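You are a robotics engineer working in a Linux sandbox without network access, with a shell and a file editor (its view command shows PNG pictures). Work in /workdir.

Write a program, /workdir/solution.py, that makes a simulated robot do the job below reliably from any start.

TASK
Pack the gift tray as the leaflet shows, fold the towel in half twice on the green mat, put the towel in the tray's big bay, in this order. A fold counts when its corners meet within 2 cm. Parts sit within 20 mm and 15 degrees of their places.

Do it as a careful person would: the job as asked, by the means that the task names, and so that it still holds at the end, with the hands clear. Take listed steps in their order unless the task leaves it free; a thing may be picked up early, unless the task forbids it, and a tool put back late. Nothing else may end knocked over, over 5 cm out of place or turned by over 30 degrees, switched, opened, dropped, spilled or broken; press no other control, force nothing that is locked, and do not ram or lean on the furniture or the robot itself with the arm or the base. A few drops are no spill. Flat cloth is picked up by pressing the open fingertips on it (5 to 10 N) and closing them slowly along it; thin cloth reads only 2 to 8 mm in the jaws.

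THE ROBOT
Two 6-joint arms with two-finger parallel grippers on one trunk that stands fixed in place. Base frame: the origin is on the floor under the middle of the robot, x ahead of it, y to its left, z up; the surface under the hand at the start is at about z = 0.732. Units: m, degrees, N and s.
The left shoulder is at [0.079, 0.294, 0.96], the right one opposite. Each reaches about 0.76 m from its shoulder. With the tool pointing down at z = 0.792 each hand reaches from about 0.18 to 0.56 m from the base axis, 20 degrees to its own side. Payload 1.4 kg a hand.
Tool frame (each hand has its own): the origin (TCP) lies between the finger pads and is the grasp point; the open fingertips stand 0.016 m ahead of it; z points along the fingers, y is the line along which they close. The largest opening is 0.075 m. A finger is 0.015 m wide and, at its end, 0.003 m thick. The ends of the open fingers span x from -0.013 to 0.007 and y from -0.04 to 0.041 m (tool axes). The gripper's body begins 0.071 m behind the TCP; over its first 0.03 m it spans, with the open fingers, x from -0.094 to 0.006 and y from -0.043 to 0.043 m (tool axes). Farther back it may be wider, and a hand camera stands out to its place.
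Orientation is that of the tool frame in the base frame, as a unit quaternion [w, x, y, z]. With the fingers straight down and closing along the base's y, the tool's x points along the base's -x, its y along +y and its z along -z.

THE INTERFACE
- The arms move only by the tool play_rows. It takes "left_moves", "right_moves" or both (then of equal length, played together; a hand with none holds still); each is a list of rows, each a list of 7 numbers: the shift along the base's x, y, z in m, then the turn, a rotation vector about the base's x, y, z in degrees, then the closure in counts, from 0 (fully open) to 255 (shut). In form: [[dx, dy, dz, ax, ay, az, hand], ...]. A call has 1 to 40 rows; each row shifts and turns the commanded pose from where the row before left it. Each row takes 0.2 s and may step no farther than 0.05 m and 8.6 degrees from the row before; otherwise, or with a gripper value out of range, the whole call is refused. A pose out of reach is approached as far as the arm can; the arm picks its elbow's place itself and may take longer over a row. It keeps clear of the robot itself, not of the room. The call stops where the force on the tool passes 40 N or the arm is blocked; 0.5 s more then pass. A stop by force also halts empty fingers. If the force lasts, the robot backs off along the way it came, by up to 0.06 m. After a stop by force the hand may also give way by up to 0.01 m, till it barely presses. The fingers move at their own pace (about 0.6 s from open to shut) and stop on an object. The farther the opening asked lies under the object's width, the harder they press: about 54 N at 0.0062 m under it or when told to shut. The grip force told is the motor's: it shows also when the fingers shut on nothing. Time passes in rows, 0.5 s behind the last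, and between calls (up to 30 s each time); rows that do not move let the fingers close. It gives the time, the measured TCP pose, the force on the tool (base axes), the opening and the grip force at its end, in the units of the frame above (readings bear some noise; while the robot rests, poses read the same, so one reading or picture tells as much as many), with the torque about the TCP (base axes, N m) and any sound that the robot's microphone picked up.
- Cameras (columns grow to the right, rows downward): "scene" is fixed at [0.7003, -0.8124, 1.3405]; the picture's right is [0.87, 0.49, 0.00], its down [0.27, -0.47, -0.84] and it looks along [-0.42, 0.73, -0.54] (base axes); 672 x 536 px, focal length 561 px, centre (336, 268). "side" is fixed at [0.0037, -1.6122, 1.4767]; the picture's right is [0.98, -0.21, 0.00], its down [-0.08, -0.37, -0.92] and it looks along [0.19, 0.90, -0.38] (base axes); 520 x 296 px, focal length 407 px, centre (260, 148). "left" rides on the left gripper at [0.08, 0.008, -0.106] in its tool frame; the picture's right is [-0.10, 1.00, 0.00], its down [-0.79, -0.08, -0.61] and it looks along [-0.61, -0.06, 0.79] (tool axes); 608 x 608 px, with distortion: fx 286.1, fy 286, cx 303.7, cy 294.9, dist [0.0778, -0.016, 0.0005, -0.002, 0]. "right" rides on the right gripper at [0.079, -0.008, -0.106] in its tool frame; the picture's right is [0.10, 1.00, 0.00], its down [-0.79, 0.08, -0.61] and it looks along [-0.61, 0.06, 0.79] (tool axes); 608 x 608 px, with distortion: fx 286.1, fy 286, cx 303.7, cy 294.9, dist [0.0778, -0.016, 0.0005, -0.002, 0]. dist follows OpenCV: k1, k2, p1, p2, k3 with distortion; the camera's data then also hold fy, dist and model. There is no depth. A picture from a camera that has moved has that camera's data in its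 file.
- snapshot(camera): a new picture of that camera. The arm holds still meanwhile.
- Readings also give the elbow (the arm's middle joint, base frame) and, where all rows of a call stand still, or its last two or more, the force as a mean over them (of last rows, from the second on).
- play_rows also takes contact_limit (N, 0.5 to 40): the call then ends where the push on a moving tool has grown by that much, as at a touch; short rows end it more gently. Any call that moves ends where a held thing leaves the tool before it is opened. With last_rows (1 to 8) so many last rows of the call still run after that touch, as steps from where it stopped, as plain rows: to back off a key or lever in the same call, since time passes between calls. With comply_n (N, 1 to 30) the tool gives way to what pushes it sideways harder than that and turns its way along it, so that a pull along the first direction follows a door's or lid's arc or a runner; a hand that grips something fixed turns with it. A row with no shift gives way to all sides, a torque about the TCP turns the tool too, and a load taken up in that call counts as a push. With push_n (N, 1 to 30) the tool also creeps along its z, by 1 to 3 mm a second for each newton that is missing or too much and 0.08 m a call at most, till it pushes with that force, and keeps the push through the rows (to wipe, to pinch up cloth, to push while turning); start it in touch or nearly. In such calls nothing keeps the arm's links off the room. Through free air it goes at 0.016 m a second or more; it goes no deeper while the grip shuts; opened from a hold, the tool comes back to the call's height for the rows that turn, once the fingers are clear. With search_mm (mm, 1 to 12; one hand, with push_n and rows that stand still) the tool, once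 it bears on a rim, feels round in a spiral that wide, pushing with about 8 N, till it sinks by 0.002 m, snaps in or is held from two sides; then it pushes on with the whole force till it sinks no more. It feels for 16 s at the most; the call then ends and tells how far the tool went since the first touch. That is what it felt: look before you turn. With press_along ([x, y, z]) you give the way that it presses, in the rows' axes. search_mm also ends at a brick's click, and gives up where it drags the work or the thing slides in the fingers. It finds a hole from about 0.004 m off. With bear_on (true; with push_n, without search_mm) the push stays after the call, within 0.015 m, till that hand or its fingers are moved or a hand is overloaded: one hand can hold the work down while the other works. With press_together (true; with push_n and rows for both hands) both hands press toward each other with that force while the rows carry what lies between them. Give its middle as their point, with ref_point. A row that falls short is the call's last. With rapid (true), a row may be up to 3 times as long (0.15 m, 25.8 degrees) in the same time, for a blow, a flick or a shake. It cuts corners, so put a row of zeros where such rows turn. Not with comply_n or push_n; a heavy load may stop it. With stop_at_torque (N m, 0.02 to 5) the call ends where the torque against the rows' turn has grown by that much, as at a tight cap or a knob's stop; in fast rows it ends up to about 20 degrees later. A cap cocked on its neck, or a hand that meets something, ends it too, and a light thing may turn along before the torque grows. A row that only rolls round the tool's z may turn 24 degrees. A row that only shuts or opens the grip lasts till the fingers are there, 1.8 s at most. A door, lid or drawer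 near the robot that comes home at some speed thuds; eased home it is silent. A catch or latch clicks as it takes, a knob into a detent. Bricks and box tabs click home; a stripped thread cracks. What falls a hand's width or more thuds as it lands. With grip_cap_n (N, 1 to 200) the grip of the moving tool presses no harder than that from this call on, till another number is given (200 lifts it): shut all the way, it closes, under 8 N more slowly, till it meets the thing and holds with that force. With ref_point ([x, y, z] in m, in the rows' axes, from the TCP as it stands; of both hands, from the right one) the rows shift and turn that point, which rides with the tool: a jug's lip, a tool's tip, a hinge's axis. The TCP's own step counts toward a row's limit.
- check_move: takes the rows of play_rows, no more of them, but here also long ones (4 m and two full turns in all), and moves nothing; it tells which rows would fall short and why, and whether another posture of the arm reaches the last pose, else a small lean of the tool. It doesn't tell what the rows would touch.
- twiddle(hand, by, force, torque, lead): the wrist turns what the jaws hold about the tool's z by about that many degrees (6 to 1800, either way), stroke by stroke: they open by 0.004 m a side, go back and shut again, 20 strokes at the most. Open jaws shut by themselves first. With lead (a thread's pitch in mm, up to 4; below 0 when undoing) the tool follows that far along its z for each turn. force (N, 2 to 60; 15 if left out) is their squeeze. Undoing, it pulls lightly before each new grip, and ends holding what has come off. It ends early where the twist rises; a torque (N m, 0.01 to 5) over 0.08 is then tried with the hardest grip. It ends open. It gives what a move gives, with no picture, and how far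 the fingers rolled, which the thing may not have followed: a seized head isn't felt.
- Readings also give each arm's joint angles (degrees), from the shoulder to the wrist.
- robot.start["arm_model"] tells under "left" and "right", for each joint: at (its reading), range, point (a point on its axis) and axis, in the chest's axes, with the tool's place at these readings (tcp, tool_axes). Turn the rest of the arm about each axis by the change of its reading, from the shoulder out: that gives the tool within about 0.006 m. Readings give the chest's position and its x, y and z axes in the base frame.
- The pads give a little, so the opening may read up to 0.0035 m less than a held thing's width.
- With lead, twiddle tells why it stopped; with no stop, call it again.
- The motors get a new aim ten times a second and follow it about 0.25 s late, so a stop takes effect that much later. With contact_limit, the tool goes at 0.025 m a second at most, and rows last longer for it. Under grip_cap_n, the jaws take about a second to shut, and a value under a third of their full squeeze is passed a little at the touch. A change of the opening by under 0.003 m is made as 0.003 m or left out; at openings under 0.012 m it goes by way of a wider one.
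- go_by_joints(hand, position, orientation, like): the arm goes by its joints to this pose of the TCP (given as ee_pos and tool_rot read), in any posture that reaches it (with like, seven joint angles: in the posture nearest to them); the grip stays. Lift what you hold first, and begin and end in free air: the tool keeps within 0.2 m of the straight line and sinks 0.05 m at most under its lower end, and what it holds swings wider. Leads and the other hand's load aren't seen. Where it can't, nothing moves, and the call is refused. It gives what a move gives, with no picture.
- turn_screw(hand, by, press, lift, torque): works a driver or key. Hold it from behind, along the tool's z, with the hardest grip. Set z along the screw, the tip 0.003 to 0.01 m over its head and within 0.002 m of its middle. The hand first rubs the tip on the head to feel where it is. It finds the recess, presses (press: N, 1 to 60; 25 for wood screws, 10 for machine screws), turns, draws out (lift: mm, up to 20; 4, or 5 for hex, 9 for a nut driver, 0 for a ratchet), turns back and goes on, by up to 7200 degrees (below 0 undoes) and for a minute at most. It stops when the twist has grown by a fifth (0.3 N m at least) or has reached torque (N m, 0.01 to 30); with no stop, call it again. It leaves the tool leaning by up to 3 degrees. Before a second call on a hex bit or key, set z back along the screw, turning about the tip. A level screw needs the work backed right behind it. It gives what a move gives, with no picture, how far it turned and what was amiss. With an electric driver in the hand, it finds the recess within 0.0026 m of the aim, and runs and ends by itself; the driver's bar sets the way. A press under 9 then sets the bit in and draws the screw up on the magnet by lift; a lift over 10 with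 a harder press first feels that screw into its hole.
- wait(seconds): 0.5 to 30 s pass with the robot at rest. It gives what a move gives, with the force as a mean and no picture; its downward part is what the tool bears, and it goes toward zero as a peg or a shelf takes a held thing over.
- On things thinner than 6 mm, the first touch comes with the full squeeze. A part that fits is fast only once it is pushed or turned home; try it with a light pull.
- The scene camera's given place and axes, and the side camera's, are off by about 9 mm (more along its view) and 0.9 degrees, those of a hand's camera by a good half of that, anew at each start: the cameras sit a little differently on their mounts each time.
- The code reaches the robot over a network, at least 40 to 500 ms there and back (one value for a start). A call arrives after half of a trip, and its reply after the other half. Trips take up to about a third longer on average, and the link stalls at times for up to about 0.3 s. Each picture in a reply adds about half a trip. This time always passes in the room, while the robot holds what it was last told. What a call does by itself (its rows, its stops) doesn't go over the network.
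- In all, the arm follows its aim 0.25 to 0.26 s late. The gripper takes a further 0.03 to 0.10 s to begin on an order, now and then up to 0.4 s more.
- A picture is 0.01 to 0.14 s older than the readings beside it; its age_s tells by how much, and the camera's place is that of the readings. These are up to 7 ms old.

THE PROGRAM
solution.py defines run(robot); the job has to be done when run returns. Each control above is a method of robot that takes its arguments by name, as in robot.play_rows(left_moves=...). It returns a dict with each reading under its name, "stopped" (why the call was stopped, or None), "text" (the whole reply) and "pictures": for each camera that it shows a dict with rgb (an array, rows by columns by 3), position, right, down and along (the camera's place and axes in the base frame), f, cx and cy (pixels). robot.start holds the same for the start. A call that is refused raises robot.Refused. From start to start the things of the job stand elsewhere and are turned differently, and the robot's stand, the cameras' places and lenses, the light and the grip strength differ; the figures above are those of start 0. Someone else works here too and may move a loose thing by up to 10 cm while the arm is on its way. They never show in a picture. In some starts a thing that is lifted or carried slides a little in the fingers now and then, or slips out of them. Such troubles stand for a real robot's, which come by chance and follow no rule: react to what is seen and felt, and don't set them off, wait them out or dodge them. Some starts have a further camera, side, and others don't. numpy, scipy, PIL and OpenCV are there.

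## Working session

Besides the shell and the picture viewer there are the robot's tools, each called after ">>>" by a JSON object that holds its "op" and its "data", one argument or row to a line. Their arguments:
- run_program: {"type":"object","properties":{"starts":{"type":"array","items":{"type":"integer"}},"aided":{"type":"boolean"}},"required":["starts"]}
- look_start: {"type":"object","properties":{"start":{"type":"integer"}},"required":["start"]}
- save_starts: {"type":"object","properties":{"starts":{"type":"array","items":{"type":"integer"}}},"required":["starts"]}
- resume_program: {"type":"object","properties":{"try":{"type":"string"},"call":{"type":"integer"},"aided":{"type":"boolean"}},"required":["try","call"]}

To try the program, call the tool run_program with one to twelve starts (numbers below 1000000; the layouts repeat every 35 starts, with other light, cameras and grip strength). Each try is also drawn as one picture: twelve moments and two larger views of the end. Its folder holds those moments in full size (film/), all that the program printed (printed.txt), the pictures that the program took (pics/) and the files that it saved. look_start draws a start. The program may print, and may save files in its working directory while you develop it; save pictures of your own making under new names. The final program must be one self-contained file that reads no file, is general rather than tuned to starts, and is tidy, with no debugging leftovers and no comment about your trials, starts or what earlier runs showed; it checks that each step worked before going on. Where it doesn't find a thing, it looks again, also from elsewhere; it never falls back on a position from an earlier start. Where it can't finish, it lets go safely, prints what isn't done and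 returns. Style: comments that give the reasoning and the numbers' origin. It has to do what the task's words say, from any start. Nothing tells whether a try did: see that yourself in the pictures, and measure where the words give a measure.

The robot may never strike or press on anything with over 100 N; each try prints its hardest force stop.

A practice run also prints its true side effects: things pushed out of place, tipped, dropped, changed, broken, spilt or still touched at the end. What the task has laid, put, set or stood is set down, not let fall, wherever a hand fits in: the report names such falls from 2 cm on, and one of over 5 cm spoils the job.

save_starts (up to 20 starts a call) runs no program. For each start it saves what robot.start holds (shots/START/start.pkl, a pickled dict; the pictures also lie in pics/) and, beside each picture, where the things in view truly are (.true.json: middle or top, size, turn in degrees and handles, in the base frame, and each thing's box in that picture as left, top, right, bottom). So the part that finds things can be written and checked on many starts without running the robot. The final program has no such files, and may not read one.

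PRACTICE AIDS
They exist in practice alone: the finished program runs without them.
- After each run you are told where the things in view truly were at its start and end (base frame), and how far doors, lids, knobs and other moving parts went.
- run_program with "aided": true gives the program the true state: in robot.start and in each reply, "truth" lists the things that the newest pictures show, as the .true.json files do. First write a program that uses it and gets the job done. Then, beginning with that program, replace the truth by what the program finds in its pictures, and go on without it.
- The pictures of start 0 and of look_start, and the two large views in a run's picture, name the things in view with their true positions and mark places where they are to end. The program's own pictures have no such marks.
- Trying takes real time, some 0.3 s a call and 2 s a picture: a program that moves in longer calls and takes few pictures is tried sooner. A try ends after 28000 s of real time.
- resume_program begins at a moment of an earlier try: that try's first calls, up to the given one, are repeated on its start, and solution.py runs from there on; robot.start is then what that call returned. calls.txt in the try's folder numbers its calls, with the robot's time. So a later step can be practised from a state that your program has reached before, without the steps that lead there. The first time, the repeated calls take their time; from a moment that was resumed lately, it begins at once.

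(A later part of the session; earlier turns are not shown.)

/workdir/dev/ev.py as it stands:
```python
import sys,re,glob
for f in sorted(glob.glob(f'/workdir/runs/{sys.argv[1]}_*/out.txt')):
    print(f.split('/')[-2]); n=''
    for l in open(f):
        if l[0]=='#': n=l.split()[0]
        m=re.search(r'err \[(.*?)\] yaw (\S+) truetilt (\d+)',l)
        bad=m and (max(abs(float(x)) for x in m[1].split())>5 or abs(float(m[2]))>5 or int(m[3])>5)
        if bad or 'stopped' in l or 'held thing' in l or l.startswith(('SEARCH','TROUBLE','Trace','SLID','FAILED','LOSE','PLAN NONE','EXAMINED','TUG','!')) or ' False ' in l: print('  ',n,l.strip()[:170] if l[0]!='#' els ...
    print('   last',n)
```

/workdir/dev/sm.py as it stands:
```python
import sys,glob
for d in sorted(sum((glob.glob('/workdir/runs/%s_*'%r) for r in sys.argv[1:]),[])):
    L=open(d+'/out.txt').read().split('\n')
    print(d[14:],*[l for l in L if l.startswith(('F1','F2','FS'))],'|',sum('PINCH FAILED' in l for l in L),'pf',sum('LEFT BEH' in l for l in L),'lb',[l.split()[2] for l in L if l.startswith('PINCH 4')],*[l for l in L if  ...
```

>>> {"op": "run_program", "data": {
  "starts": [10,21,22,25,27,28,29,30,31,32],
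  "aided": true
}}

```text
start 10: the program ran to its end; ended at 794 s after 401 calls; force stops 0; side effects: none; picture: runs/032_start10/film.png
truly, at the start (base frame, m): blue left-foot slide middle [0.286, 0.369, 0.761], turned -124.0 degrees; blue right-foot slide middle [0.329, 0.203, 0.761], turned -86.0 degrees; soap bar middle [0.615, 0.219, 0.743], turned -51.0 degrees; nail brush middle [0.439, 0.337, 0.743], turned 28.0 degrees; bubble bath middle [0.596, 0.344, 0.766], turned 105.0 degrees; towel middle [0.395, -0.064, 0.735], its own corners [[0.27, -0.267, 0.735], [0.532, -0.251, 0.736], [0.514, 0.131, 0.735], [0.252, 0.115, 0.735]], 100% lying open; green mat top [0.395, -0.065, 0.732], turned -90.0 degrees; tray's big bay top [0.395, -0.4, 0.735], turned -90.0 degrees
truly, at the end (base frame, m): blue left-foot slide middle [0.364, -0.543, 0.766], turned -91.0 degrees; blue right-foot slide middle [0.363, -0.625, 0.766], turned -89.0 degrees; soap bar middle [0.498, -0.528, 0.748], turned -93.0 degrees; nail brush middle [0.495, -0.598, 0.748], turned -91.0 degrees; bubble bath middle [0.496, -0.647, 0.771], turned -22.0 degrees; towel middle [0.393, -0.404, 0.748], its own corners [[0.481, -0.455, 0.738], [0.485, -0.463, 0.742], [0.491, -0.466, 0.748], [0.476, -0.474, 0.758]], 27% lying open; green mat top [0.395, -0.065, 0.732], turned -90.0 degrees; tray's big bay top [0.395, -0.4, 0.735], turned -90.0 degrees; gift tray middle [0.395, -0.49, 0.748], turned -90.0 degrees; small grey right-foot slide middle [0.455, -0.767, 0.761], turned 93.0 degrees

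start 21: the program ran to its end; ended at 790 s after 406 calls; force stops 0; side effects: none; picture: runs/032_start21/film.png
truly, at the start (base frame, m): blue left-foot slide middle [0.415, 0.349, 0.761], turned 88.0 degrees; blue right-foot slide middle [0.435, 0.25, 0.761], turned -92.0 degrees; soap bar middle [0.756, 0.206, 0.743], turned -59.0 degrees; nail brush middle [0.648, 0.307, 0.743], turned 73.0 degrees; bubble bath middle [0.357, 0.434, 0.766], turned 175.0 degrees; towel middle [0.495, -0.014, 0.735], its own corners [[0.37, -0.217, 0.735], [0.632, -0.201, 0.736], [0.614, 0.181, 0.735], [0.352, 0.165, 0.735]], 100% lying open; green mat top [0.495, -0.015, 0.732], turned -90.0 degrees; tray's big bay top [0.495, -0.35, 0.735], turned -90.0 degrees; gift tray middle [0.495, -0.44, 0.748], turned -90.0 degrees
truly, at the end (base frame, m): blue left-foot slide middle [0.465, -0.489, 0.766], turned -93.0 degrees; blue right-foot slide middle [0.47, -0.572, 0.766], turned -91.0 degrees; soap bar middle [0.596, -0.476, 0.748], turned -96.0 degrees; nail brush middle [0.597, -0.546, 0.748], turned 89.0 degrees; bubble bath middle [0.595, -0.597, 0.771], turned -8.0 degrees; towel middle [0.495, -0.361, 0.748], its own corners [[0.583, -0.424, 0.738], [0.583, -0.426, 0.745], [0.595, -0.417, 0.749], [0.578, -0.426, 0.757]], 26% lying open; green mat top [0.495, -0.015, 0.732], turned -90.0 degrees; tray's big bay top [0.495, -0.349, 0.735], turned -90.0 degrees; gift tray middle [0.495, -0.439, 0.748], turned -90.0 degrees

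start 22: the program ran to its end; ended at 818 s after 388 calls; force stops 0; side effects: none; picture: runs/032_start22/film.png
truly, at the start (base frame, m): blue left-foot slide middle [0.336, 0.37, 0.761], turned 99.0 degrees; blue right-foot slide middle [0.373, 0.246, 0.761], turned -98.0 degrees; soap bar middle [0.639, 0.397, 0.743], turned 29.0 degrees; nail brush middle [0.647, 0.304, 0.743], turned -124.0 degrees; bubble bath middle [0.544, 0.412, 0.766], turned 178.0 degrees; towel middle [0.395, -0.014, 0.735], its own corners [[0.27, -0.217, 0.735], [0.532, -0.201, 0.736], [0.514, 0.181, 0.735], [0.252, 0.165, 0.735]], 100% lying open; green mat top [0.395, -0.015, 0.732], turned -90.0 degrees; tray's big bay top [0.395, -0.35, 0.735], turned -90.0 degrees
truly, at the end (base frame, m): blue left-foot slide middle [0.364, -0.492, 0.766], turned -92.0 degrees; blue right-foot slide middle [0.367, -0.577, 0.766], turned -91.0 degrees; soap bar middle [0.501, -0.48, 0.748], turned -94.0 degrees; nail brush middle [0.495, -0.549, 0.748], turned 89.0 degrees; bubble bath middle [0.495, -0.599, 0.771], turned 41.0 degrees; towel middle [0.403, -0.352, 0.748], its own corners [[0.491, -0.407, 0.738], [0.503, -0.41, 0.742], [0.501, -0.407, 0.75], [0.494, -0.411, 0.755]], 26% lying open; green mat top [0.395, -0.015, 0.732], turned -90.0 degrees; tray's big bay top [0.395, -0.35, 0.735], turned -90.0 degrees; gift tray middle [0.395, -0.44, 0.748], turned -90.0 degrees; small grey right-foot slide middle [0.455, -0.717, 0.761], turned 93.0 degrees; leaflet middle [0.673, -0.308, 0.863], turned -94.0 degrees

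start 25: the program ran to its end; ended at 781 s after 373 calls; force stops 0; side effects: none; picture: runs/032_start25/film.png
truly, at the start (base frame, m): blue left-foot slide middle [0.415, 0.348, 0.761], turned 84.0 degrees; blue right-foot slide middle [0.442, 0.204, 0.761], turned -92.0 degrees; soap bar middle [0.669, 0.177, 0.743], turned -6.0 degrees; nail brush middle [0.578, 0.324, 0.743], turned -62.0 degrees; bubble bath middle [0.65, 0.267, 0.766], turned 36.0 degrees; towel middle [0.445, -0.064, 0.735], its own corners [[0.32, -0.267, 0.735], [0.582, -0.251, 0.736], [0.564, 0.131, 0.735], [0.302, 0.115, 0.735]], 100% lying open; green mat top [0.445, -0.065, 0.732], turned -90.0 degrees; tray's big bay top [0.445, -0.4, 0.735], turned -90.0 degrees
truly, at the end (base frame, m): blue left-foot slide middle [0.415, -0.541, 0.766], turned -91.0 degrees; blue right-foot slide middle [0.409, -0.624, 0.766], turned -90.0 degrees; soap bar middle [0.545, -0.528, 0.748], turned -96.0 degrees; nail brush middle [0.543, -0.596, 0.748], turned -91.0 degrees; bubble bath middle [0.547, -0.648, 0.771], turned -71.0 degrees; towel middle [0.442, -0.408, 0.747], its own corners [[0.516, -0.469, 0.738], [0.526, -0.466, 0.741], [0.55, -0.461, 0.738], [0.543, -0.462, 0.745]], 28% lying open; green mat top [0.445, -0.065, 0.732], turned -90.0 degrees; tray's big bay top [0.445, -0.4, 0.735], turned -90.0 degrees; gift tray middle [0.445, -0.49, 0.748], turned -90.0 degrees

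start 27: the program ran to its end; ended at 822 s after 371 calls; force stops 0; side effects: none; picture: runs/032_start27/film.png
truly, at the start (base frame, m): blue left-foot slide middle [0.345, 0.56, 0.761], turned -71.0 degrees; blue right-foot slide middle [0.265, 0.417, 0.761], turned -99.0 degrees; soap bar middle [0.44, 0.405, 0.743], turned 13.0 degrees; nail brush middle [0.619, 0.453, 0.743], turned -132.0 degrees; bubble bath middle [0.61, 0.318, 0.766], turned 57.0 degrees; towel middle [0.395, 0.136, 0.735], its own corners [[0.27, -0.067, 0.735], [0.532, -0.051, 0.736], [0.514, 0.331, 0.735], [0.252, 0.315, 0.735]], 100% lying open; green mat top [0.395, 0.135, 0.732], turned -90.0 degrees; tray's big bay top [0.395, -0.2, 0.735], turned -90.0 degrees; gift tray middle [0.395, -0.29, 0.748], turned -90.0 degrees
truly, at the end (base frame, m): blue left-foot slide middle [0.366, -0.344, 0.766], turned -94.0 degrees; blue right-foot slide middle [0.364, -0.427, 0.766], turned -92.0 degrees; soap bar middle [0.498, -0.329, 0.748], turned -92.0 degrees; nail brush middle [0.496, -0.402, 0.748], turned 90.0 degrees; bubble bath middle [0.495, -0.449, 0.771], turned -33.0 degrees; towel middle [0.398, -0.207, 0.748], its own corners [[0.489, -0.266, 0.738], [0.499, -0.26, 0.743], [0.494, -0.263, 0.75], [0.487, -0.265, 0.756]], 26% lying open; green mat top [0.395, 0.135, 0.732], turned -90.0 degrees; tray's big bay top [0.395, -0.2, 0.735], turned -90.0 degrees; gift tray middle [0.395, -0.29, 0.748], turned -90.0 degrees; small grey right-foot slide middle [0.455, -0.567, 0.761], turned 93.0 degrees; yellow tie head middle [0.339, -0.701, 0.737], turned -101.0 degrees; small yellow left-foot slide middle [0.452, -0.756, 0.762], turned 90.0 degrees

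start 28: the program ran to its end; ended at 780 s after 370 calls; force stops 0; side effects: none; picture: runs/032_start28/film.png
truly, at the start (base frame, m): blue left-foot slide middle [0.381, 0.403, 0.761], turned 96.0 degrees; blue right-foot slide middle [0.362, 0.3, 0.761], turned -88.0 degrees; soap bar middle [0.533, 0.379, 0.743], turned -108.0 degrees; nail brush middle [0.51, 0.492, 0.743], turned -176.0 degrees; bubble bath middle [0.61, 0.307, 0.766], turned -35.0 degrees; towel middle [0.445, 0.036, 0.735], its own corners [[0.32, -0.167, 0.735], [0.582, -0.15, 0.736], [0.564, 0.231, 0.735], [0.302, 0.215, 0.735]], 100% lying open; green mat top [0.445, 0.035, 0.732], turned -90.0 degrees; tray's big bay top [0.445, -0.3, 0.735], turned -90.0 degrees
truly, at the end (base frame, m): blue left-foot slide middle [0.415, -0.439, 0.766], turned -87.0 degrees; blue right-foot slide middle [0.413, -0.522, 0.766], turned -91.0 degrees; soap bar middle [0.549, -0.426, 0.748], turned -93.0 degrees; nail brush middle [0.545, -0.498, 0.748], turned 89.0 degrees; bubble bath middle [0.548, -0.545, 0.771], turned -124.0 degrees; towel middle [0.446, -0.304, 0.748], its own corners [[0.532, -0.365, 0.738], [0.544, -0.36, 0.741], [0.543, -0.359, 0.747], [0.537, -0.363, 0.754]], 26% lying open; green mat top [0.445, 0.035, 0.732], turned -90.0 degrees; tray's big bay top [0.445, -0.3, 0.735], turned -90.0 degrees; gift tray middle [0.445, -0.39, 0.748], turned -90.0 degrees; small grey right-foot slide middle [0.505, -0.667, 0.761], turned 93.0 degrees

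start 29: the program ran to its end; ended at 764 s after 398 calls; force stops 0; side effects: none; picture: runs/032_start29/film.png
truly, at the start (base frame, m): blue left-foot slide middle [0.424, 0.435, 0.761], turned 112.0 degrees; blue right-foot slide middle [0.394, 0.294, 0.761], turned -92.0 degrees; soap bar middle [0.737, 0.288, 0.743], turned -66.0 degrees; nail brush middle [0.568, 0.322, 0.743], turned -164.0 degrees; bubble bath middle [0.645, 0.273, 0.766], turned -135.0 degrees; towel middle [0.445, 0.036, 0.735], its own corners [[0.32, -0.167, 0.735], [0.582, -0.151, 0.736], [0.564, 0.231, 0.735], [0.302, 0.215, 0.735]], 100% lying open; green mat top [0.445, 0.035, 0.732], turned -90.0 degrees; tray's big bay top [0.445, -0.3, 0.735], turned -90.0 degrees; gift tray middle [0.445, -0.39, 0.748], turned -90.0 degrees
truly, at the end (base frame, m): blue left-foot slide middle [0.415, -0.443, 0.766], turned -91.0 degrees; blue right-foot slide middle [0.42, -0.526, 0.766], turned -91.0 degrees; soap bar middle [0.55, -0.429, 0.748], turned -93.0 degrees; nail brush middle [0.545, -0.5, 0.748], turned 89.0 degrees; bubble bath middle [0.547, -0.55, 0.771], turned 124.0 degrees; towel middle [0.444, -0.3, 0.748], its own corners [[0.532, -0.369, 0.738], [0.541, -0.366, 0.742], [0.54, -0.357, 0.748], [0.534, -0.343, 0.759]], 27% lying open; green mat top [0.445, 0.035, 0.732], turned -90.0 degrees; tray's big bay top [0.445, -0.3, 0.735], turned -90.0 degrees; gift tray middle [0.445, -0.39, 0.748], turned -90.0 degrees; small grey right-foot slide middle [0.505, -0.667, 0.761], turned 93.0 degrees

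start 30: the program ran to its end; ended at 727 s after 366 calls; force stops 0; side effects: none; picture: runs/032_start30/film.png
truly, at the start (base frame, m): blue left-foot slide middle [0.391, 0.401, 0.761], turned 89.0 degrees; blue right-foot slide middle [0.391, 0.29, 0.761], turned -91.0 degrees; soap bar middle [0.642, 0.284, 0.743], turned -130.0 degrees; nail brush middle [0.548, 0.465, 0.743], turned 4.0 degrees; bubble bath middle [0.531, 0.332, 0.766], turned -24.0 degrees; towel middle [0.445, 0.036, 0.735], its own corners [[0.32, -0.167, 0.735], [0.582, -0.15, 0.736], [0.564, 0.231, 0.735], [0.302, 0.215, 0.735]], 100% lying open; green mat top [0.445, 0.035, 0.732], turned -90.0 degrees; tray's big bay top [0.445, -0.3, 0.735], turned -90.0 degrees; gift tray middle [0.445, -0.39, 0.748], turned -90.0 degrees
truly, at the end (base frame, m): blue left-foot slide middle [0.414, -0.44, 0.766], turned -90.0 degrees; blue right-foot slide middle [0.411, -0.521, 0.766], turned -88.0 degrees; soap bar middle [0.551, -0.426, 0.748], turned 88.0 degrees; nail brush middle [0.549, -0.497, 0.748], turned -90.0 degrees; bubble bath middle [0.546, -0.549, 0.771], turned -124.0 degrees; towel middle [0.449, -0.307, 0.748], its own corners [[0.543, -0.365, 0.738], [0.552, -0.355, 0.743], [0.548, -0.354, 0.749], [0.541, -0.362, 0.756]], 26% lying open; green mat top [0.445, 0.035, 0.732], turned -90.0 degrees; tray's big bay top [0.445, -0.3, 0.735], turned -90.0 degrees; gift tray middle [0.445, -0.39, 0.748], turned -90.0 degrees; small grey right-foot slide middle [0.505, -0.667, 0.761], turned 93.0 degrees

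start 31: the program ran to its end; ended at 119 s after 67 calls; force stops 0; side effects: none; picture: runs/032_start31/film.png
truly, at the start (base frame, m): blue left-foot slide middle [0.406, 0.374, 0.761], turned 72.0 degrees; blue right-foot slide middle [0.402, 0.245, 0.761], turned -96.0 degrees; soap bar middle [0.619, 0.229, 0.743], turned 155.0 degrees; nail brush middle [0.714, 0.404, 0.743], turned -24.0 degrees; bubble bath middle [0.535, 0.255, 0.766], turned -85.0 degrees; towel middle [0.445, -0.014, 0.735], its own corners [[0.32, -0.217, 0.735], [0.582, -0.201, 0.736], [0.564, 0.181, 0.735], [0.302, 0.165, 0.735]], 100% lying open; green mat top [0.445, -0.015, 0.732], turned -90.0 degrees; tray's big bay top [0.445, -0.35, 0.735], turned -90.0 degrees
truly, at the end (base frame, m): blue left-foot slide middle [0.406, 0.374, 0.761], turned 72.0 degrees; blue right-foot slide middle [0.402, 0.245, 0.761], turned -96.0 degrees; soap bar middle [0.619, 0.229, 0.743], turned 155.0 degrees; nail brush middle [0.714, 0.404, 0.743], turned -24.0 degrees; bubble bath middle [0.535, 0.255, 0.766], turned -85.0 degrees; towel middle [0.445, -0.014, 0.735], its own corners [[0.32, -0.217, 0.735], [0.582, -0.201, 0.736], [0.564, 0.181, 0.735], [0.302, 0.165, 0.735]], 100% lying open; green mat top [0.445, -0.015, 0.732], turned -90.0 degrees; tray's big bay top [0.445, -0.35, 0.735], turned -90.0 degrees; gift tray middle [0.445, -0.44, 0.748], turned -90.0 degrees; small grey right-foot slide middle [0.505, -0.717, 0.761], turned 93.0 degrees
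Stopped because the mat and the tray were not found. Not done: finding the things, packing the left slide, packing the right slide, packing the soap, packing the brush, packing the bottle, checking the tray, the first fold, the second fold, putting the towel in the big bay.

start 32: the program ran to its end; ended at 792 s after 370 calls; force stops 0; side effects: none; picture: runs/032_start32/film.png
truly, at the start (base frame, m): blue left-foot slide middle [0.323, 0.39, 0.761], turned 100.0 degrees; blue right-foot slide middle [0.396, 0.255, 0.761], turned -96.0 degrees; soap bar middle [0.681, 0.143, 0.743], turned 19.0 degrees; nail brush middle [0.55, 0.306, 0.743], turned 166.0 degrees; bubble bath middle [0.514, 0.416, 0.766], turned 179.0 degrees; towel middle [0.395, -0.014, 0.735], its own corners [[0.27, -0.217, 0.735], [0.532, -0.201, 0.736], [0.514, 0.181, 0.735], [0.252, 0.165, 0.735]], 100% lying open; green mat top [0.395, -0.015, 0.732], turned -90.0 degrees; tray's big bay top [0.395, -0.35, 0.735], turned -90.0 degrees; gift tray middle [0.395, -0.44, 0.748], turned -90.0 degrees; leaflet middle [0.667, -0.337, 0.863], turned -91.0 degrees
truly, at the end (base frame, m): blue left-foot slide middle [0.366, -0.488, 0.766], turned -90.0 degrees; blue right-foot slide middle [0.366, -0.572, 0.766], turned -88.0 degrees; soap bar middle [0.497, -0.476, 0.748], turned -92.0 degrees; nail brush middle [0.497, -0.547, 0.748], turned 88.0 degrees; bubble bath middle [0.496, -0.595, 0.771], turned 45.0 degrees; towel middle [0.391, -0.348, 0.748], its own corners [[0.48, -0.403, 0.738], [0.49, -0.399, 0.742], [0.488, -0.412, 0.747], [0.485, -0.404, 0.756]], 27% lying open; green mat top [0.395, -0.015, 0.732], turned -90.0 degrees; tray's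 big bay top [0.395, -0.349, 0.735], turned -90.0 degrees; gift tray middle [0.395, -0.439, 0.748], turned -90.0 degrees; small grey right-foot slide middle [0.455, -0.717, 0.761], turned 93.0 degrees; leaflet middle [0.667, -0.337, 0.863], turned -91.0 degrees
```

```bash
cd /workdir; python3 dev/sm.py 032; python3 dev/ev.py 032; cat runs/032_start31/out.txt | cut -c1-200 | tail -70
```

```text
032_start10 F1 [-8. -7.] [ -2. -12.] F2 [[-8, -4], [-9, -12], [-8, -2]] 15 FS [[4, -8], [10, -11], [-5, -19]] 20 | 1 pf 0 lb ['[0.0109]'] RSS 696
032_start21 F1 [1. 0.] [  0. -11.] F2 [[0, 1], [8, -15], [8, -3]] 18 FS [[0, -2], [12, 7], [-5, -2]] 19 | 0 pf 0 lb ['[0.0112]'] RSS 819
032_start22 F1 [-9. -8.] [  1. -12.] F2 [[-8, -8], [-5, -6], [0, -7]] 11 FS [[12, -3], [10, 0], [3, -4]] 12 | 0 pf 0 lb ['[0.0118]'] RSS 642
032_start25 F1 [ 3. -5.] [ -2. -10.] F2 [[2, -2], [9, -25], [10, -20]] 27 FS [[10, 3], [34, 8], [27, 7]] 35 | 0 pf 0 lb ['[0.0106]'] RSS 540
032_start27 F1 [ 2. -7.] [-1. -9.] F2 [[1, -5], [3, -6], [6, -2]] 7 FS [[10, 6], [5, 3], [-2, 1]] 13 | 0 pf 0 lb ['[0.0124]'] RSS 733
032_start28 F1 [ 3. -7.] [ -2. -10.] F2 [[2, -5], [1, -2], [7, -4]] 8 FS [[12, 5], [11, 6], [5, 2]] 13 | 0 pf 0 lb ['[0.0113]'] RSS 687
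032_start29 F1 [ 1. -3.] [-19. -13.] F2 [[1, -4], [7, -7], [24, 4]] 24 FS [[9, 3], [8, 12], [2, 26]] 26 | 0 pf 0 lb ['[0.012]'] RSS 535
032_start30 F1 [ 6. -5.] [ 5. -9.] F2 [[5, -3], [5, -1], [6, 1]] 6 FS [[9, 10], [5, 11], [-2, 3]] 13 | 0 pf 0 lb ['[0.012]'] RSS 622
032_start31 | 0 pf 0 lb [] RSS 559
032_start32 F1 [ 3. -8.] [ -3. -14.] F2 [[2, -6], [-9, -4], [3, 0]] 13 FS [[10, 4], [8, -9], [5, -1]] 13 | 0 pf 0 lb ['[0.012]'] RSS 709
032_start10
   #47 SLID left slide (394,-13,799|40 t2) err [ -1   2 -10] yaw 1 truetilt 1 q0.95 s0.84 w 0.035
   #50 SLID left slide (394,-13,772|40 t1) err [  1   3 -18] yaw 0 truetilt 2 q0.92 s0.89 w 0.035
   #53 INHAND left slide (391,-14,769|40 t0) err [  0   3 -18] yaw 0 truetilt 3 q0.94 s0.91 w 0.035
   #61 RECHECK left slide True (391,-11,736|40 t0) err [-1  6 -1] yaw -0 truetilt 0 q0.66 s0.96
   #71 INHAND left slide (389,-19,763|41 t1) err [-1  1 -6] yaw 1 truetilt 1 q0.85 s0.98 w 0.0316
   #99 SLID right slide (400,-62,768|-1 t2) err [ 3  0 -9] yaw -1 truetilt 1 q0.96 s0.96 w 0.0332
   #102 INHAND right slide (393,-64,774|0 t0) err [  3   0 -11] yaw -1 truetilt 3 q1.02 s0.97 w 0.0329
   #120 SLID right slide (391,-66,765|-1 t2) err [ 4  0 -4] yaw 0 truetilt 1 q0.58 s0.95 w 0.0316
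   #168 SLID soap (390,-69,752|121 t0) err [ 0 -1  0] yaw -1 truetilt 0 q0.62 s0.99 w 0.0589
   #315 !PINCH FAILED 1 [0.044, 0.044] None corners [[137.7, -185.7], [120.8, 196.9]]
   last #401
032_start21
   #39 EXAMINED bottle True [0.357 0.437 0.766]
   #39 SEARCHED bottle (357,438,730|20 t0) err [0 1 0] yaw -0 truetilt 0 3s
   #121 SLID right slide (492,-14,761|0 t9) err [-1 -2 -5] yaw 1 truetilt 1 q0.96 s0.93 w 0.0319
   #124 INHAND right slide (473,-568,813|-0 t1) err [-1 -2 -5] yaw 0 truetilt 7 q0.63 s0.93 w 0.0319
   #134 PLAN NONE soap
   #134 TUG soap ('left', array([-0.0275,  0.0476,  0.    ]))
   #147 LOSE soap [0.726 0.26  0.743]
   #154 EXAMINED soap True [0.728 0.255 0.743]
   #154 SEARCHED soap (729,256,730|114 t0) err [0 2 0] yaw -0 truetilt 0 4s
   #390 8 1.7 stopped in row 13 (right hand): the held thing left the tool; the commanded pose is now the measured one
   last #406
032_start22
   #45 INHAND left slide (371,-11,788|81 t1) err [-3 -6  0] yaw -2 truetilt 1 q1.14 s0.61 w 0.0322
   #92 SLID right slide (407,-12,773|0 t3) err [ 1 -2 -4] yaw 0 truetilt 1 q1.07 s0.97 w 0.0317
   #265 0 41.6 stopped in row 6 (right hand): the held thing left the tool; the commanded pose is now the measured one
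   #265 LOSE bottle [ 0.441 -0.1    0.816]
   #270 EXAMINED bottle True [ 0.424 -0.059  0.773]
   #270 SEARCHED bottle (423,-60,736|-0 t0) err [0 0 0] yaw 0 truetilt 0 2s
   #372 1 4.1 stopped in row 13 (right hand): the held thing left the tool; the commanded pose is now the measured one
   last #388
032_start25
   #48 SLID left slide (397,-17,815|81 t0) err [-2 -5 -3] yaw -0 truetilt 2 q0.97 s0.79 w 0.0323
   #101 SLID right slide (468,-66,778|-0 t3) err [ 2  0 -4] yaw 1 truetilt 0 q0.74 s0.92 w 0.0314
   #123 SLID right slide (453,-65,766|-1 t2) err [ 4  1 -3] yaw -0 truetilt 1 q0.58 s0.92 w 0.0317
   #149 SLID soap (678,181,757|173 t1) err [ 2  3 -2] yaw -1 truetilt 1 q0.91 s0.88 w 0.0413
   #182 RECHECK soap True (560,-535,735|89 t0) err [6 1 0] yaw -1 truetilt 0 q0.97 s0.75
   #307 059 0.2 stopped in row 6 (left hand): the held thing left the tool; the commanded pose is now the measured one
   #357 22 0.4 stopped in row 7 (right hand): the held thing left the tool; the commanded pose is now the measured one
   last #373
032_start27
   #97 SLID right slide (404,136,768|19 t1) err [  1   2 -10] yaw 2 truetilt 1 q1.13 s0.81 w 0.0325
   #100 INHAND right slide (399,135,770|20 t1) err [  1   3 -10] yaw 1 truetilt 0 q1.15 s0.86 w 0.0325
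   #355 8 4.4 stopped in row 13 (right hand): the held thing left the tool; the commanded pose is now the measured one
   last #371
032_start28
   #55 RECHECK left slide True (392,42,736|101 t0) err [-3  6 -1] yaw 1 truetilt 0 q0.99 s0.65
   #111 SLID right slide (461,31,753|-2 t4) err [ 10  -3 -13] yaw -2 truetilt 1 q0.91 s0.96 w 0.0314
   #114 SLID right slide (422,-521,818|0 t2) err [  5  -2 -11] yaw -0 truetilt 3 q0.72 s0.99 w 0.0314
   #117 INHAND right slide (423,-522,778|0 t0) err [ 6 -2 -8] yaw 0 truetilt 5 q0.83 s0.94 w 0.0314
   #163 SLID soap (451,29,749|100 t2) err [ 1 -2  2] yaw -1 truetilt 1 q0.62 s0.98 w 0.0589
   #304 055 0.6 stopped in row 6 (left hand): the held thing left the tool; the commanded pose is now the measured one
   #354 8 3.0 stopped in row 13 (right hand): the held thing left the tool; the commanded pose is now the measured one
   last #370
032_start29
   #83 LOSE right slide [0.384 0.295 0.76 ]
   #83 RECHECK right slide False LOST q0.98 s0.96 [('right slide', 'q0.98 s0.96')]
   #83 FAILED approach right slide
   #88 EXAMINED right slide True [0.374 0.381 0.76 ]
   #88 SEARCHED right slide (375,380,730|10 t0) err [ 0  0 -1] yaw -0 truetilt 0 3s
   #119 SLID right slide (425,34,766|1 t4) err [-4  4 -1] yaw 1 truetilt 1 q0.84 s0.95 w 0.0323
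   #149 .0 41.0 stopped in row 7 (left hand): the held thing left the tool; the commanded pose is now the measured one
   #149 LOSE soap [0.664 0.208 0.805]
   #157 EXAMINED soap True [0.697 0.222 0.743]
   #157 SEARCHED soap (696,223,730|118 t0) err [0 2 0] yaw 0 truetilt 0 3s
   #334 053 0.4 stopped in row 6 (left hand): the held thing left the tool; the commanded pose is now the measured one
   last #398
032_start30
   #34 FOUND left slide (391,410,730|180 t0) err [-1  7 -1] yaw 1 truetilt 0
   #89 SLID right slide (454,40,776|-0 t1) err [ 2 -1 -4] yaw -0 truetilt 0 q0.55 s0.96 w 0.0318
   #112 SLID right slide (444,36,763|-1 t1) err [ 4 -2 -4] yaw -2 truetilt 1 q0.60 s0.97 w 0.0318
   #211 SLID brush (552,-499,796|-90 t2) err [ 0 -1  1] yaw 0 truetilt 1 q0.65 s0.93 w 0.059
   last #366
032_start31
   last #67
032_start32
   #38 EXAMINED soap True [0.675 0.149 0.743]
   #38 SEARCHED soap (677,148,730|18 t0) err [ 3 -1  0] yaw -1 truetilt 0 3s
   #97 SLID right slide (397,-10,775|1 t4) err [ 2 -1 -1] yaw 0 truetilt 2 q0.80 s0.96 w 0.0316
   #107 LOSE right slide [ 0.378 -0.01   0.767]
   #113 EXAMINED right slide True [ 0.379 -0.008  0.767]
   #113 SEARCHED right slide (379,-10,736|-1 t0) err [-3  3 -1] yaw -2 truetilt 0 3s
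   #124 SLID right slide (383,-13,770|-2 t3) err [ 2 -1 -1] yaw -1 truetilt 3 q0.79 s0.96 w 0.0312
   #303 168 0.1 stopped in row 4 (left hand): the held thing left the tool; the commanded pose is now the measured one
   last #370
#1 t3.1 (0+2.3) 12  r [0.2805, -0.4207, 0.9691] [-28   0 106  69  90  -3] F [3.5, -1.0, 2.5] w 0.075 0.0  
#2 t4.9 (2+1.5) 5  l [0.2901, 0.309, 0.9701] [ -2  -4 110  69  90  -2] F [3.1, -0.7, 2.3] w 0.075 0.0  
#3 t7.1 (4+1.5) 7  l [0.4171, 0.3008, 1.0194] [  2   7  89  62 101  24] F [-7.0, 2.2, -4.9] w 0.075 0.1  
#4 snap left idx 0 (2.3)
#5 t9.8 (8+1.6) 7  l [0.44, 0.202, 1.0019] [15 13 86 56 92  5] F [-2.8, 1.5, -0.3] w 0.075 0.1  
#6 snap left idx 1 (1.6)
#7 t12.7 (11+2.2) 7  l [0.4814, 0.2871, 0.9304] [ -1  37  66  71  73 -38] F [-11.7, -1.6, -2.9] w 0.075 0.0  
#8 snap left idx 2 (2.1)
#9 t15.6 (15+3.1) 9  l [0.4478, 0.0623, 0.8604] [ 24  48  66  62  59 -44] F [-4.0, 1.8, 0.4] w 0.075 0.1  
#10 snap left idx 3 (1.7)
#11 t19.0 (20+3.4) 11  l [0.2324, 0.03, 0.868] [ 54   7 124  31  93  42] F [2.0, -0.7, 0.0] w 0.075 0.0  
#12 snap left idx 4 (2.6)
#13 t22.0 (26+3.1) 9  l [0.3384, 0.1982, 0.9979] [ 16 -20 123  39  76 -23] F [0.8, -0.4, 1.9] w 0.075 0.2  
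#14 snap left idx 5 (2.0)
#15 t26.0 (31+3.7) 14  l [0.2318, 0.232, 0.8723] [  1  16 123  62  68   5] F [1.9, -0.1, 0.9] w 0.075 0.0  
#16 snap left idx 6 (2.5)
#17 t28.7 (38+2.8) 8  l [0.2977, 0.2589, 0.9677] [  3   1 106  73  89  34] F [-1.3, 0.7, -2.1] w 0.075 0.0  
#18 snap left idx 7 (1.8)
#19 t31.3 (42+2.2) 7  l [0.2911, 0.3075, 0.9723] [ -2  -4 110  69  90  -1] F [2.4, -0.3, 0.0] w 0.075 0.0  
#20 t34.3 (45+3.9) 11  r [0.4178, -0.1513, 1.0008] [23 12 87 56 95 12] F [-2.7, -1.5, -1.0] w 0.075 0.1  
#21 snap right idx 8 (1.8)
#22 t39.5 (50+6.0) 20  r [0.4615, 0.0002, 0.9818] [ 31  45  44  74  59 -59] F [-3.9, -2.0, -1.9] w 0.075 0.1  
#23 snap right idx 9 (2.7)
#24 t42.5 (59+2.6) 9  r [0.3209, -0.2069, 0.92] [ 30 -21 141  29  93 -64] F [1.1, 2.4, 0.8] w 0.075 0.0  
#25 snap right idx 10 (1.9)
#26 t45.6 (63+2.8) 10  r [0.3383, -0.3305, 0.8692] [-15  18 111  64  61 -93] F [-2.5, 1.1, 0.3] w 0.075 0.0  
#27 snap right idx 11 (2.5)
#28 t48.6 (69+2.6) 9  r [0.4199, -0.5382, 0.9002] [-34  36  74  65  75 -69] F [-3.3, 3.2, -0.9] w 0.075 0.0  
#29 snap right idx 12 (1.9)
#30 t51.8 (73+3.0) 10  r [0.4012, -0.4239, 0.9976] [-20  12  88  61  88  -5] F [-0.1, -0.2, -1.3] w 0.075 0.1  
#31 snap right idx 13 (2.4)
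#32 t55.2 (79+2.8) 11  r [0.3004, -0.24, 0.8815] [ -7 -18 150  24  72  63] F [1.6, -1.2, 1.4] w 0.075 0.1  
#33 snap right idx 14 (1.9)
#34 t58.4 (84+2.8) 10  r [0.2795, -0.4175, 0.9694] [-28   0 106  69  89  -3] F [-2.5, 1.5, -1.7] w 0.075 0.1  
#35 t64.0 (97+4.3) 6  l [0.416, 0.302, 1.0402] [ 1  6 85 64 96 14] F [-2.6, -0.1, -1.9] w 0.075 0.0  
#36 snap left idx 15 (2.2)
#37 t66.6 (103+2.5) 7  l [0.4421, 0.2021, 1.0203] [14 14 80 61 89 -4] F [-1.6, 0.0, -1.2] w 0.075 0.0  
#38 snap left idx 16 (1.8)
#39 t69.1 (108+2.0) 7  l [0.4807, 0.2862, 0.9514] [ -1  39  58  80  72 -47] F [-4.4, -0.6, -2.7] w 0.075 0.0  
#40 snap left idx 17 (2.4)
#41 t72.1 (112+2.8) 9  l [0.4506, 0.0623, 0.8805] [ 24  53  51  77  59 -55] F [-3.4, 1.0, -0.1] w 0.075 0.0  
#42 snap left idx 18 (2.2)
#43 t75.5 (117+3.4) 11  l [0.2302, 0.0284, 0.8872] [ 54   6 120  36  90  32] F [2.2, -1.6, 0.5] w 0.075 0.0  
#44 snap left idx 19 (2.5)
#45 t78.5 (123+2.9) 9  l [0.3391, 0.2003, 1.019] [ 12 -18 116  47  68 -34] F [4.1, -0.6, 2.7] w 0.075 0.1  
#46 snap left idx 20 (1.9)
#47 t82.5 (128+3.9) 14  l [0.2319, 0.23, 0.893] [  5  16 118  70  70  -1] F [-0.4, -0.8, 0.2] w 0.075 0.0  
#48 snap left idx 21 (2.8)
#49 t85.3 (135+2.9) 8  l [0.298, 0.2605, 0.9863] [  5   3 101  78  90  25] F [-0.3, 0.1, -0.2] w 0.075 0.0  
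#50 snap left idx 22 (1.9)
#51 t87.6 (140+2.4) 6  l [0.2899, 0.3099, 0.973] [ -2  -4 110  70  90  -2] F [2.2, -1.2, 0.8] w 0.075 0.0  
#52 t90.6 (142+4.0) 11  r [0.4169, -0.1513, 1.0196] [ 25  14  81  63 100  22] F [-1.5, -1.1, -1.0] w 0.075 0.1  
#53 snap right idx 23 (1.8)
#54 t95.8 (148+5.6) 20  r [0.4631, -0.0006, 1.0018] [ 31  41  47  70  62 -48] F [-4.0, -1.9, -1.8] w 0.075 0.1  
#55 snap right idx 24 (2.4)
#56 t98.7 (156+3.2) 9  r [0.3196, -0.2079, 0.9394] [ 33 -20 136  34 100 -52] F [2.9, 0.8, 1.6] w 0.075 0.0  
#57 snap right idx 25 (2.0)
#58 t101.9 (161+3.2) 10  r [0.3392, -0.3315, 0.8891] [-17  14 111  64  58 -83] F [0.2, 0.9, 0.2] w 0.075 0.0  
#59 snap right idx 26 (2.4)
#60 t104.9 (167+3.0) 9  r [0.4214, -0.5393, 0.9204] [-34  35  71  66  77 -58] F [-2.5, 2.9, -0.6] w 0.075 0.1  
#61 snap right idx 27 (2.1)
#62 t108.0 (172+3.1) 10  r [0.399, -0.4223, 1.0184] [-20  11  83  66  92   5] F [3.0, -1.2, 1.5] w 0.075 0.0  
#63 snap right idx 28 (2.6)
#64 t111.4 (178+3.4) 11  r [0.3006, -0.2405, 0.9016] [ -5 -25 150  28  76  74] F [1.7, -2.0, 0.6] w 0.075 0.1  
#65 snap right idx 29 (1.7)
#66 t114.8 (183+3.0) 11  r [0.2794, -0.4159, 0.9692] [-28   0 106  69  89  -3] F [-2.0, 1.8, -1.5] w 0.075 0.0  
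RSS 559
#67 snap scene idx 30 (4.8)
PARTS left slide [-17. 866.] 163 right slide [-20. 823.] -5 soap [ 65. 712.] 156 brush [158. 956.] -23 bottle [-19. 858.] -84
```

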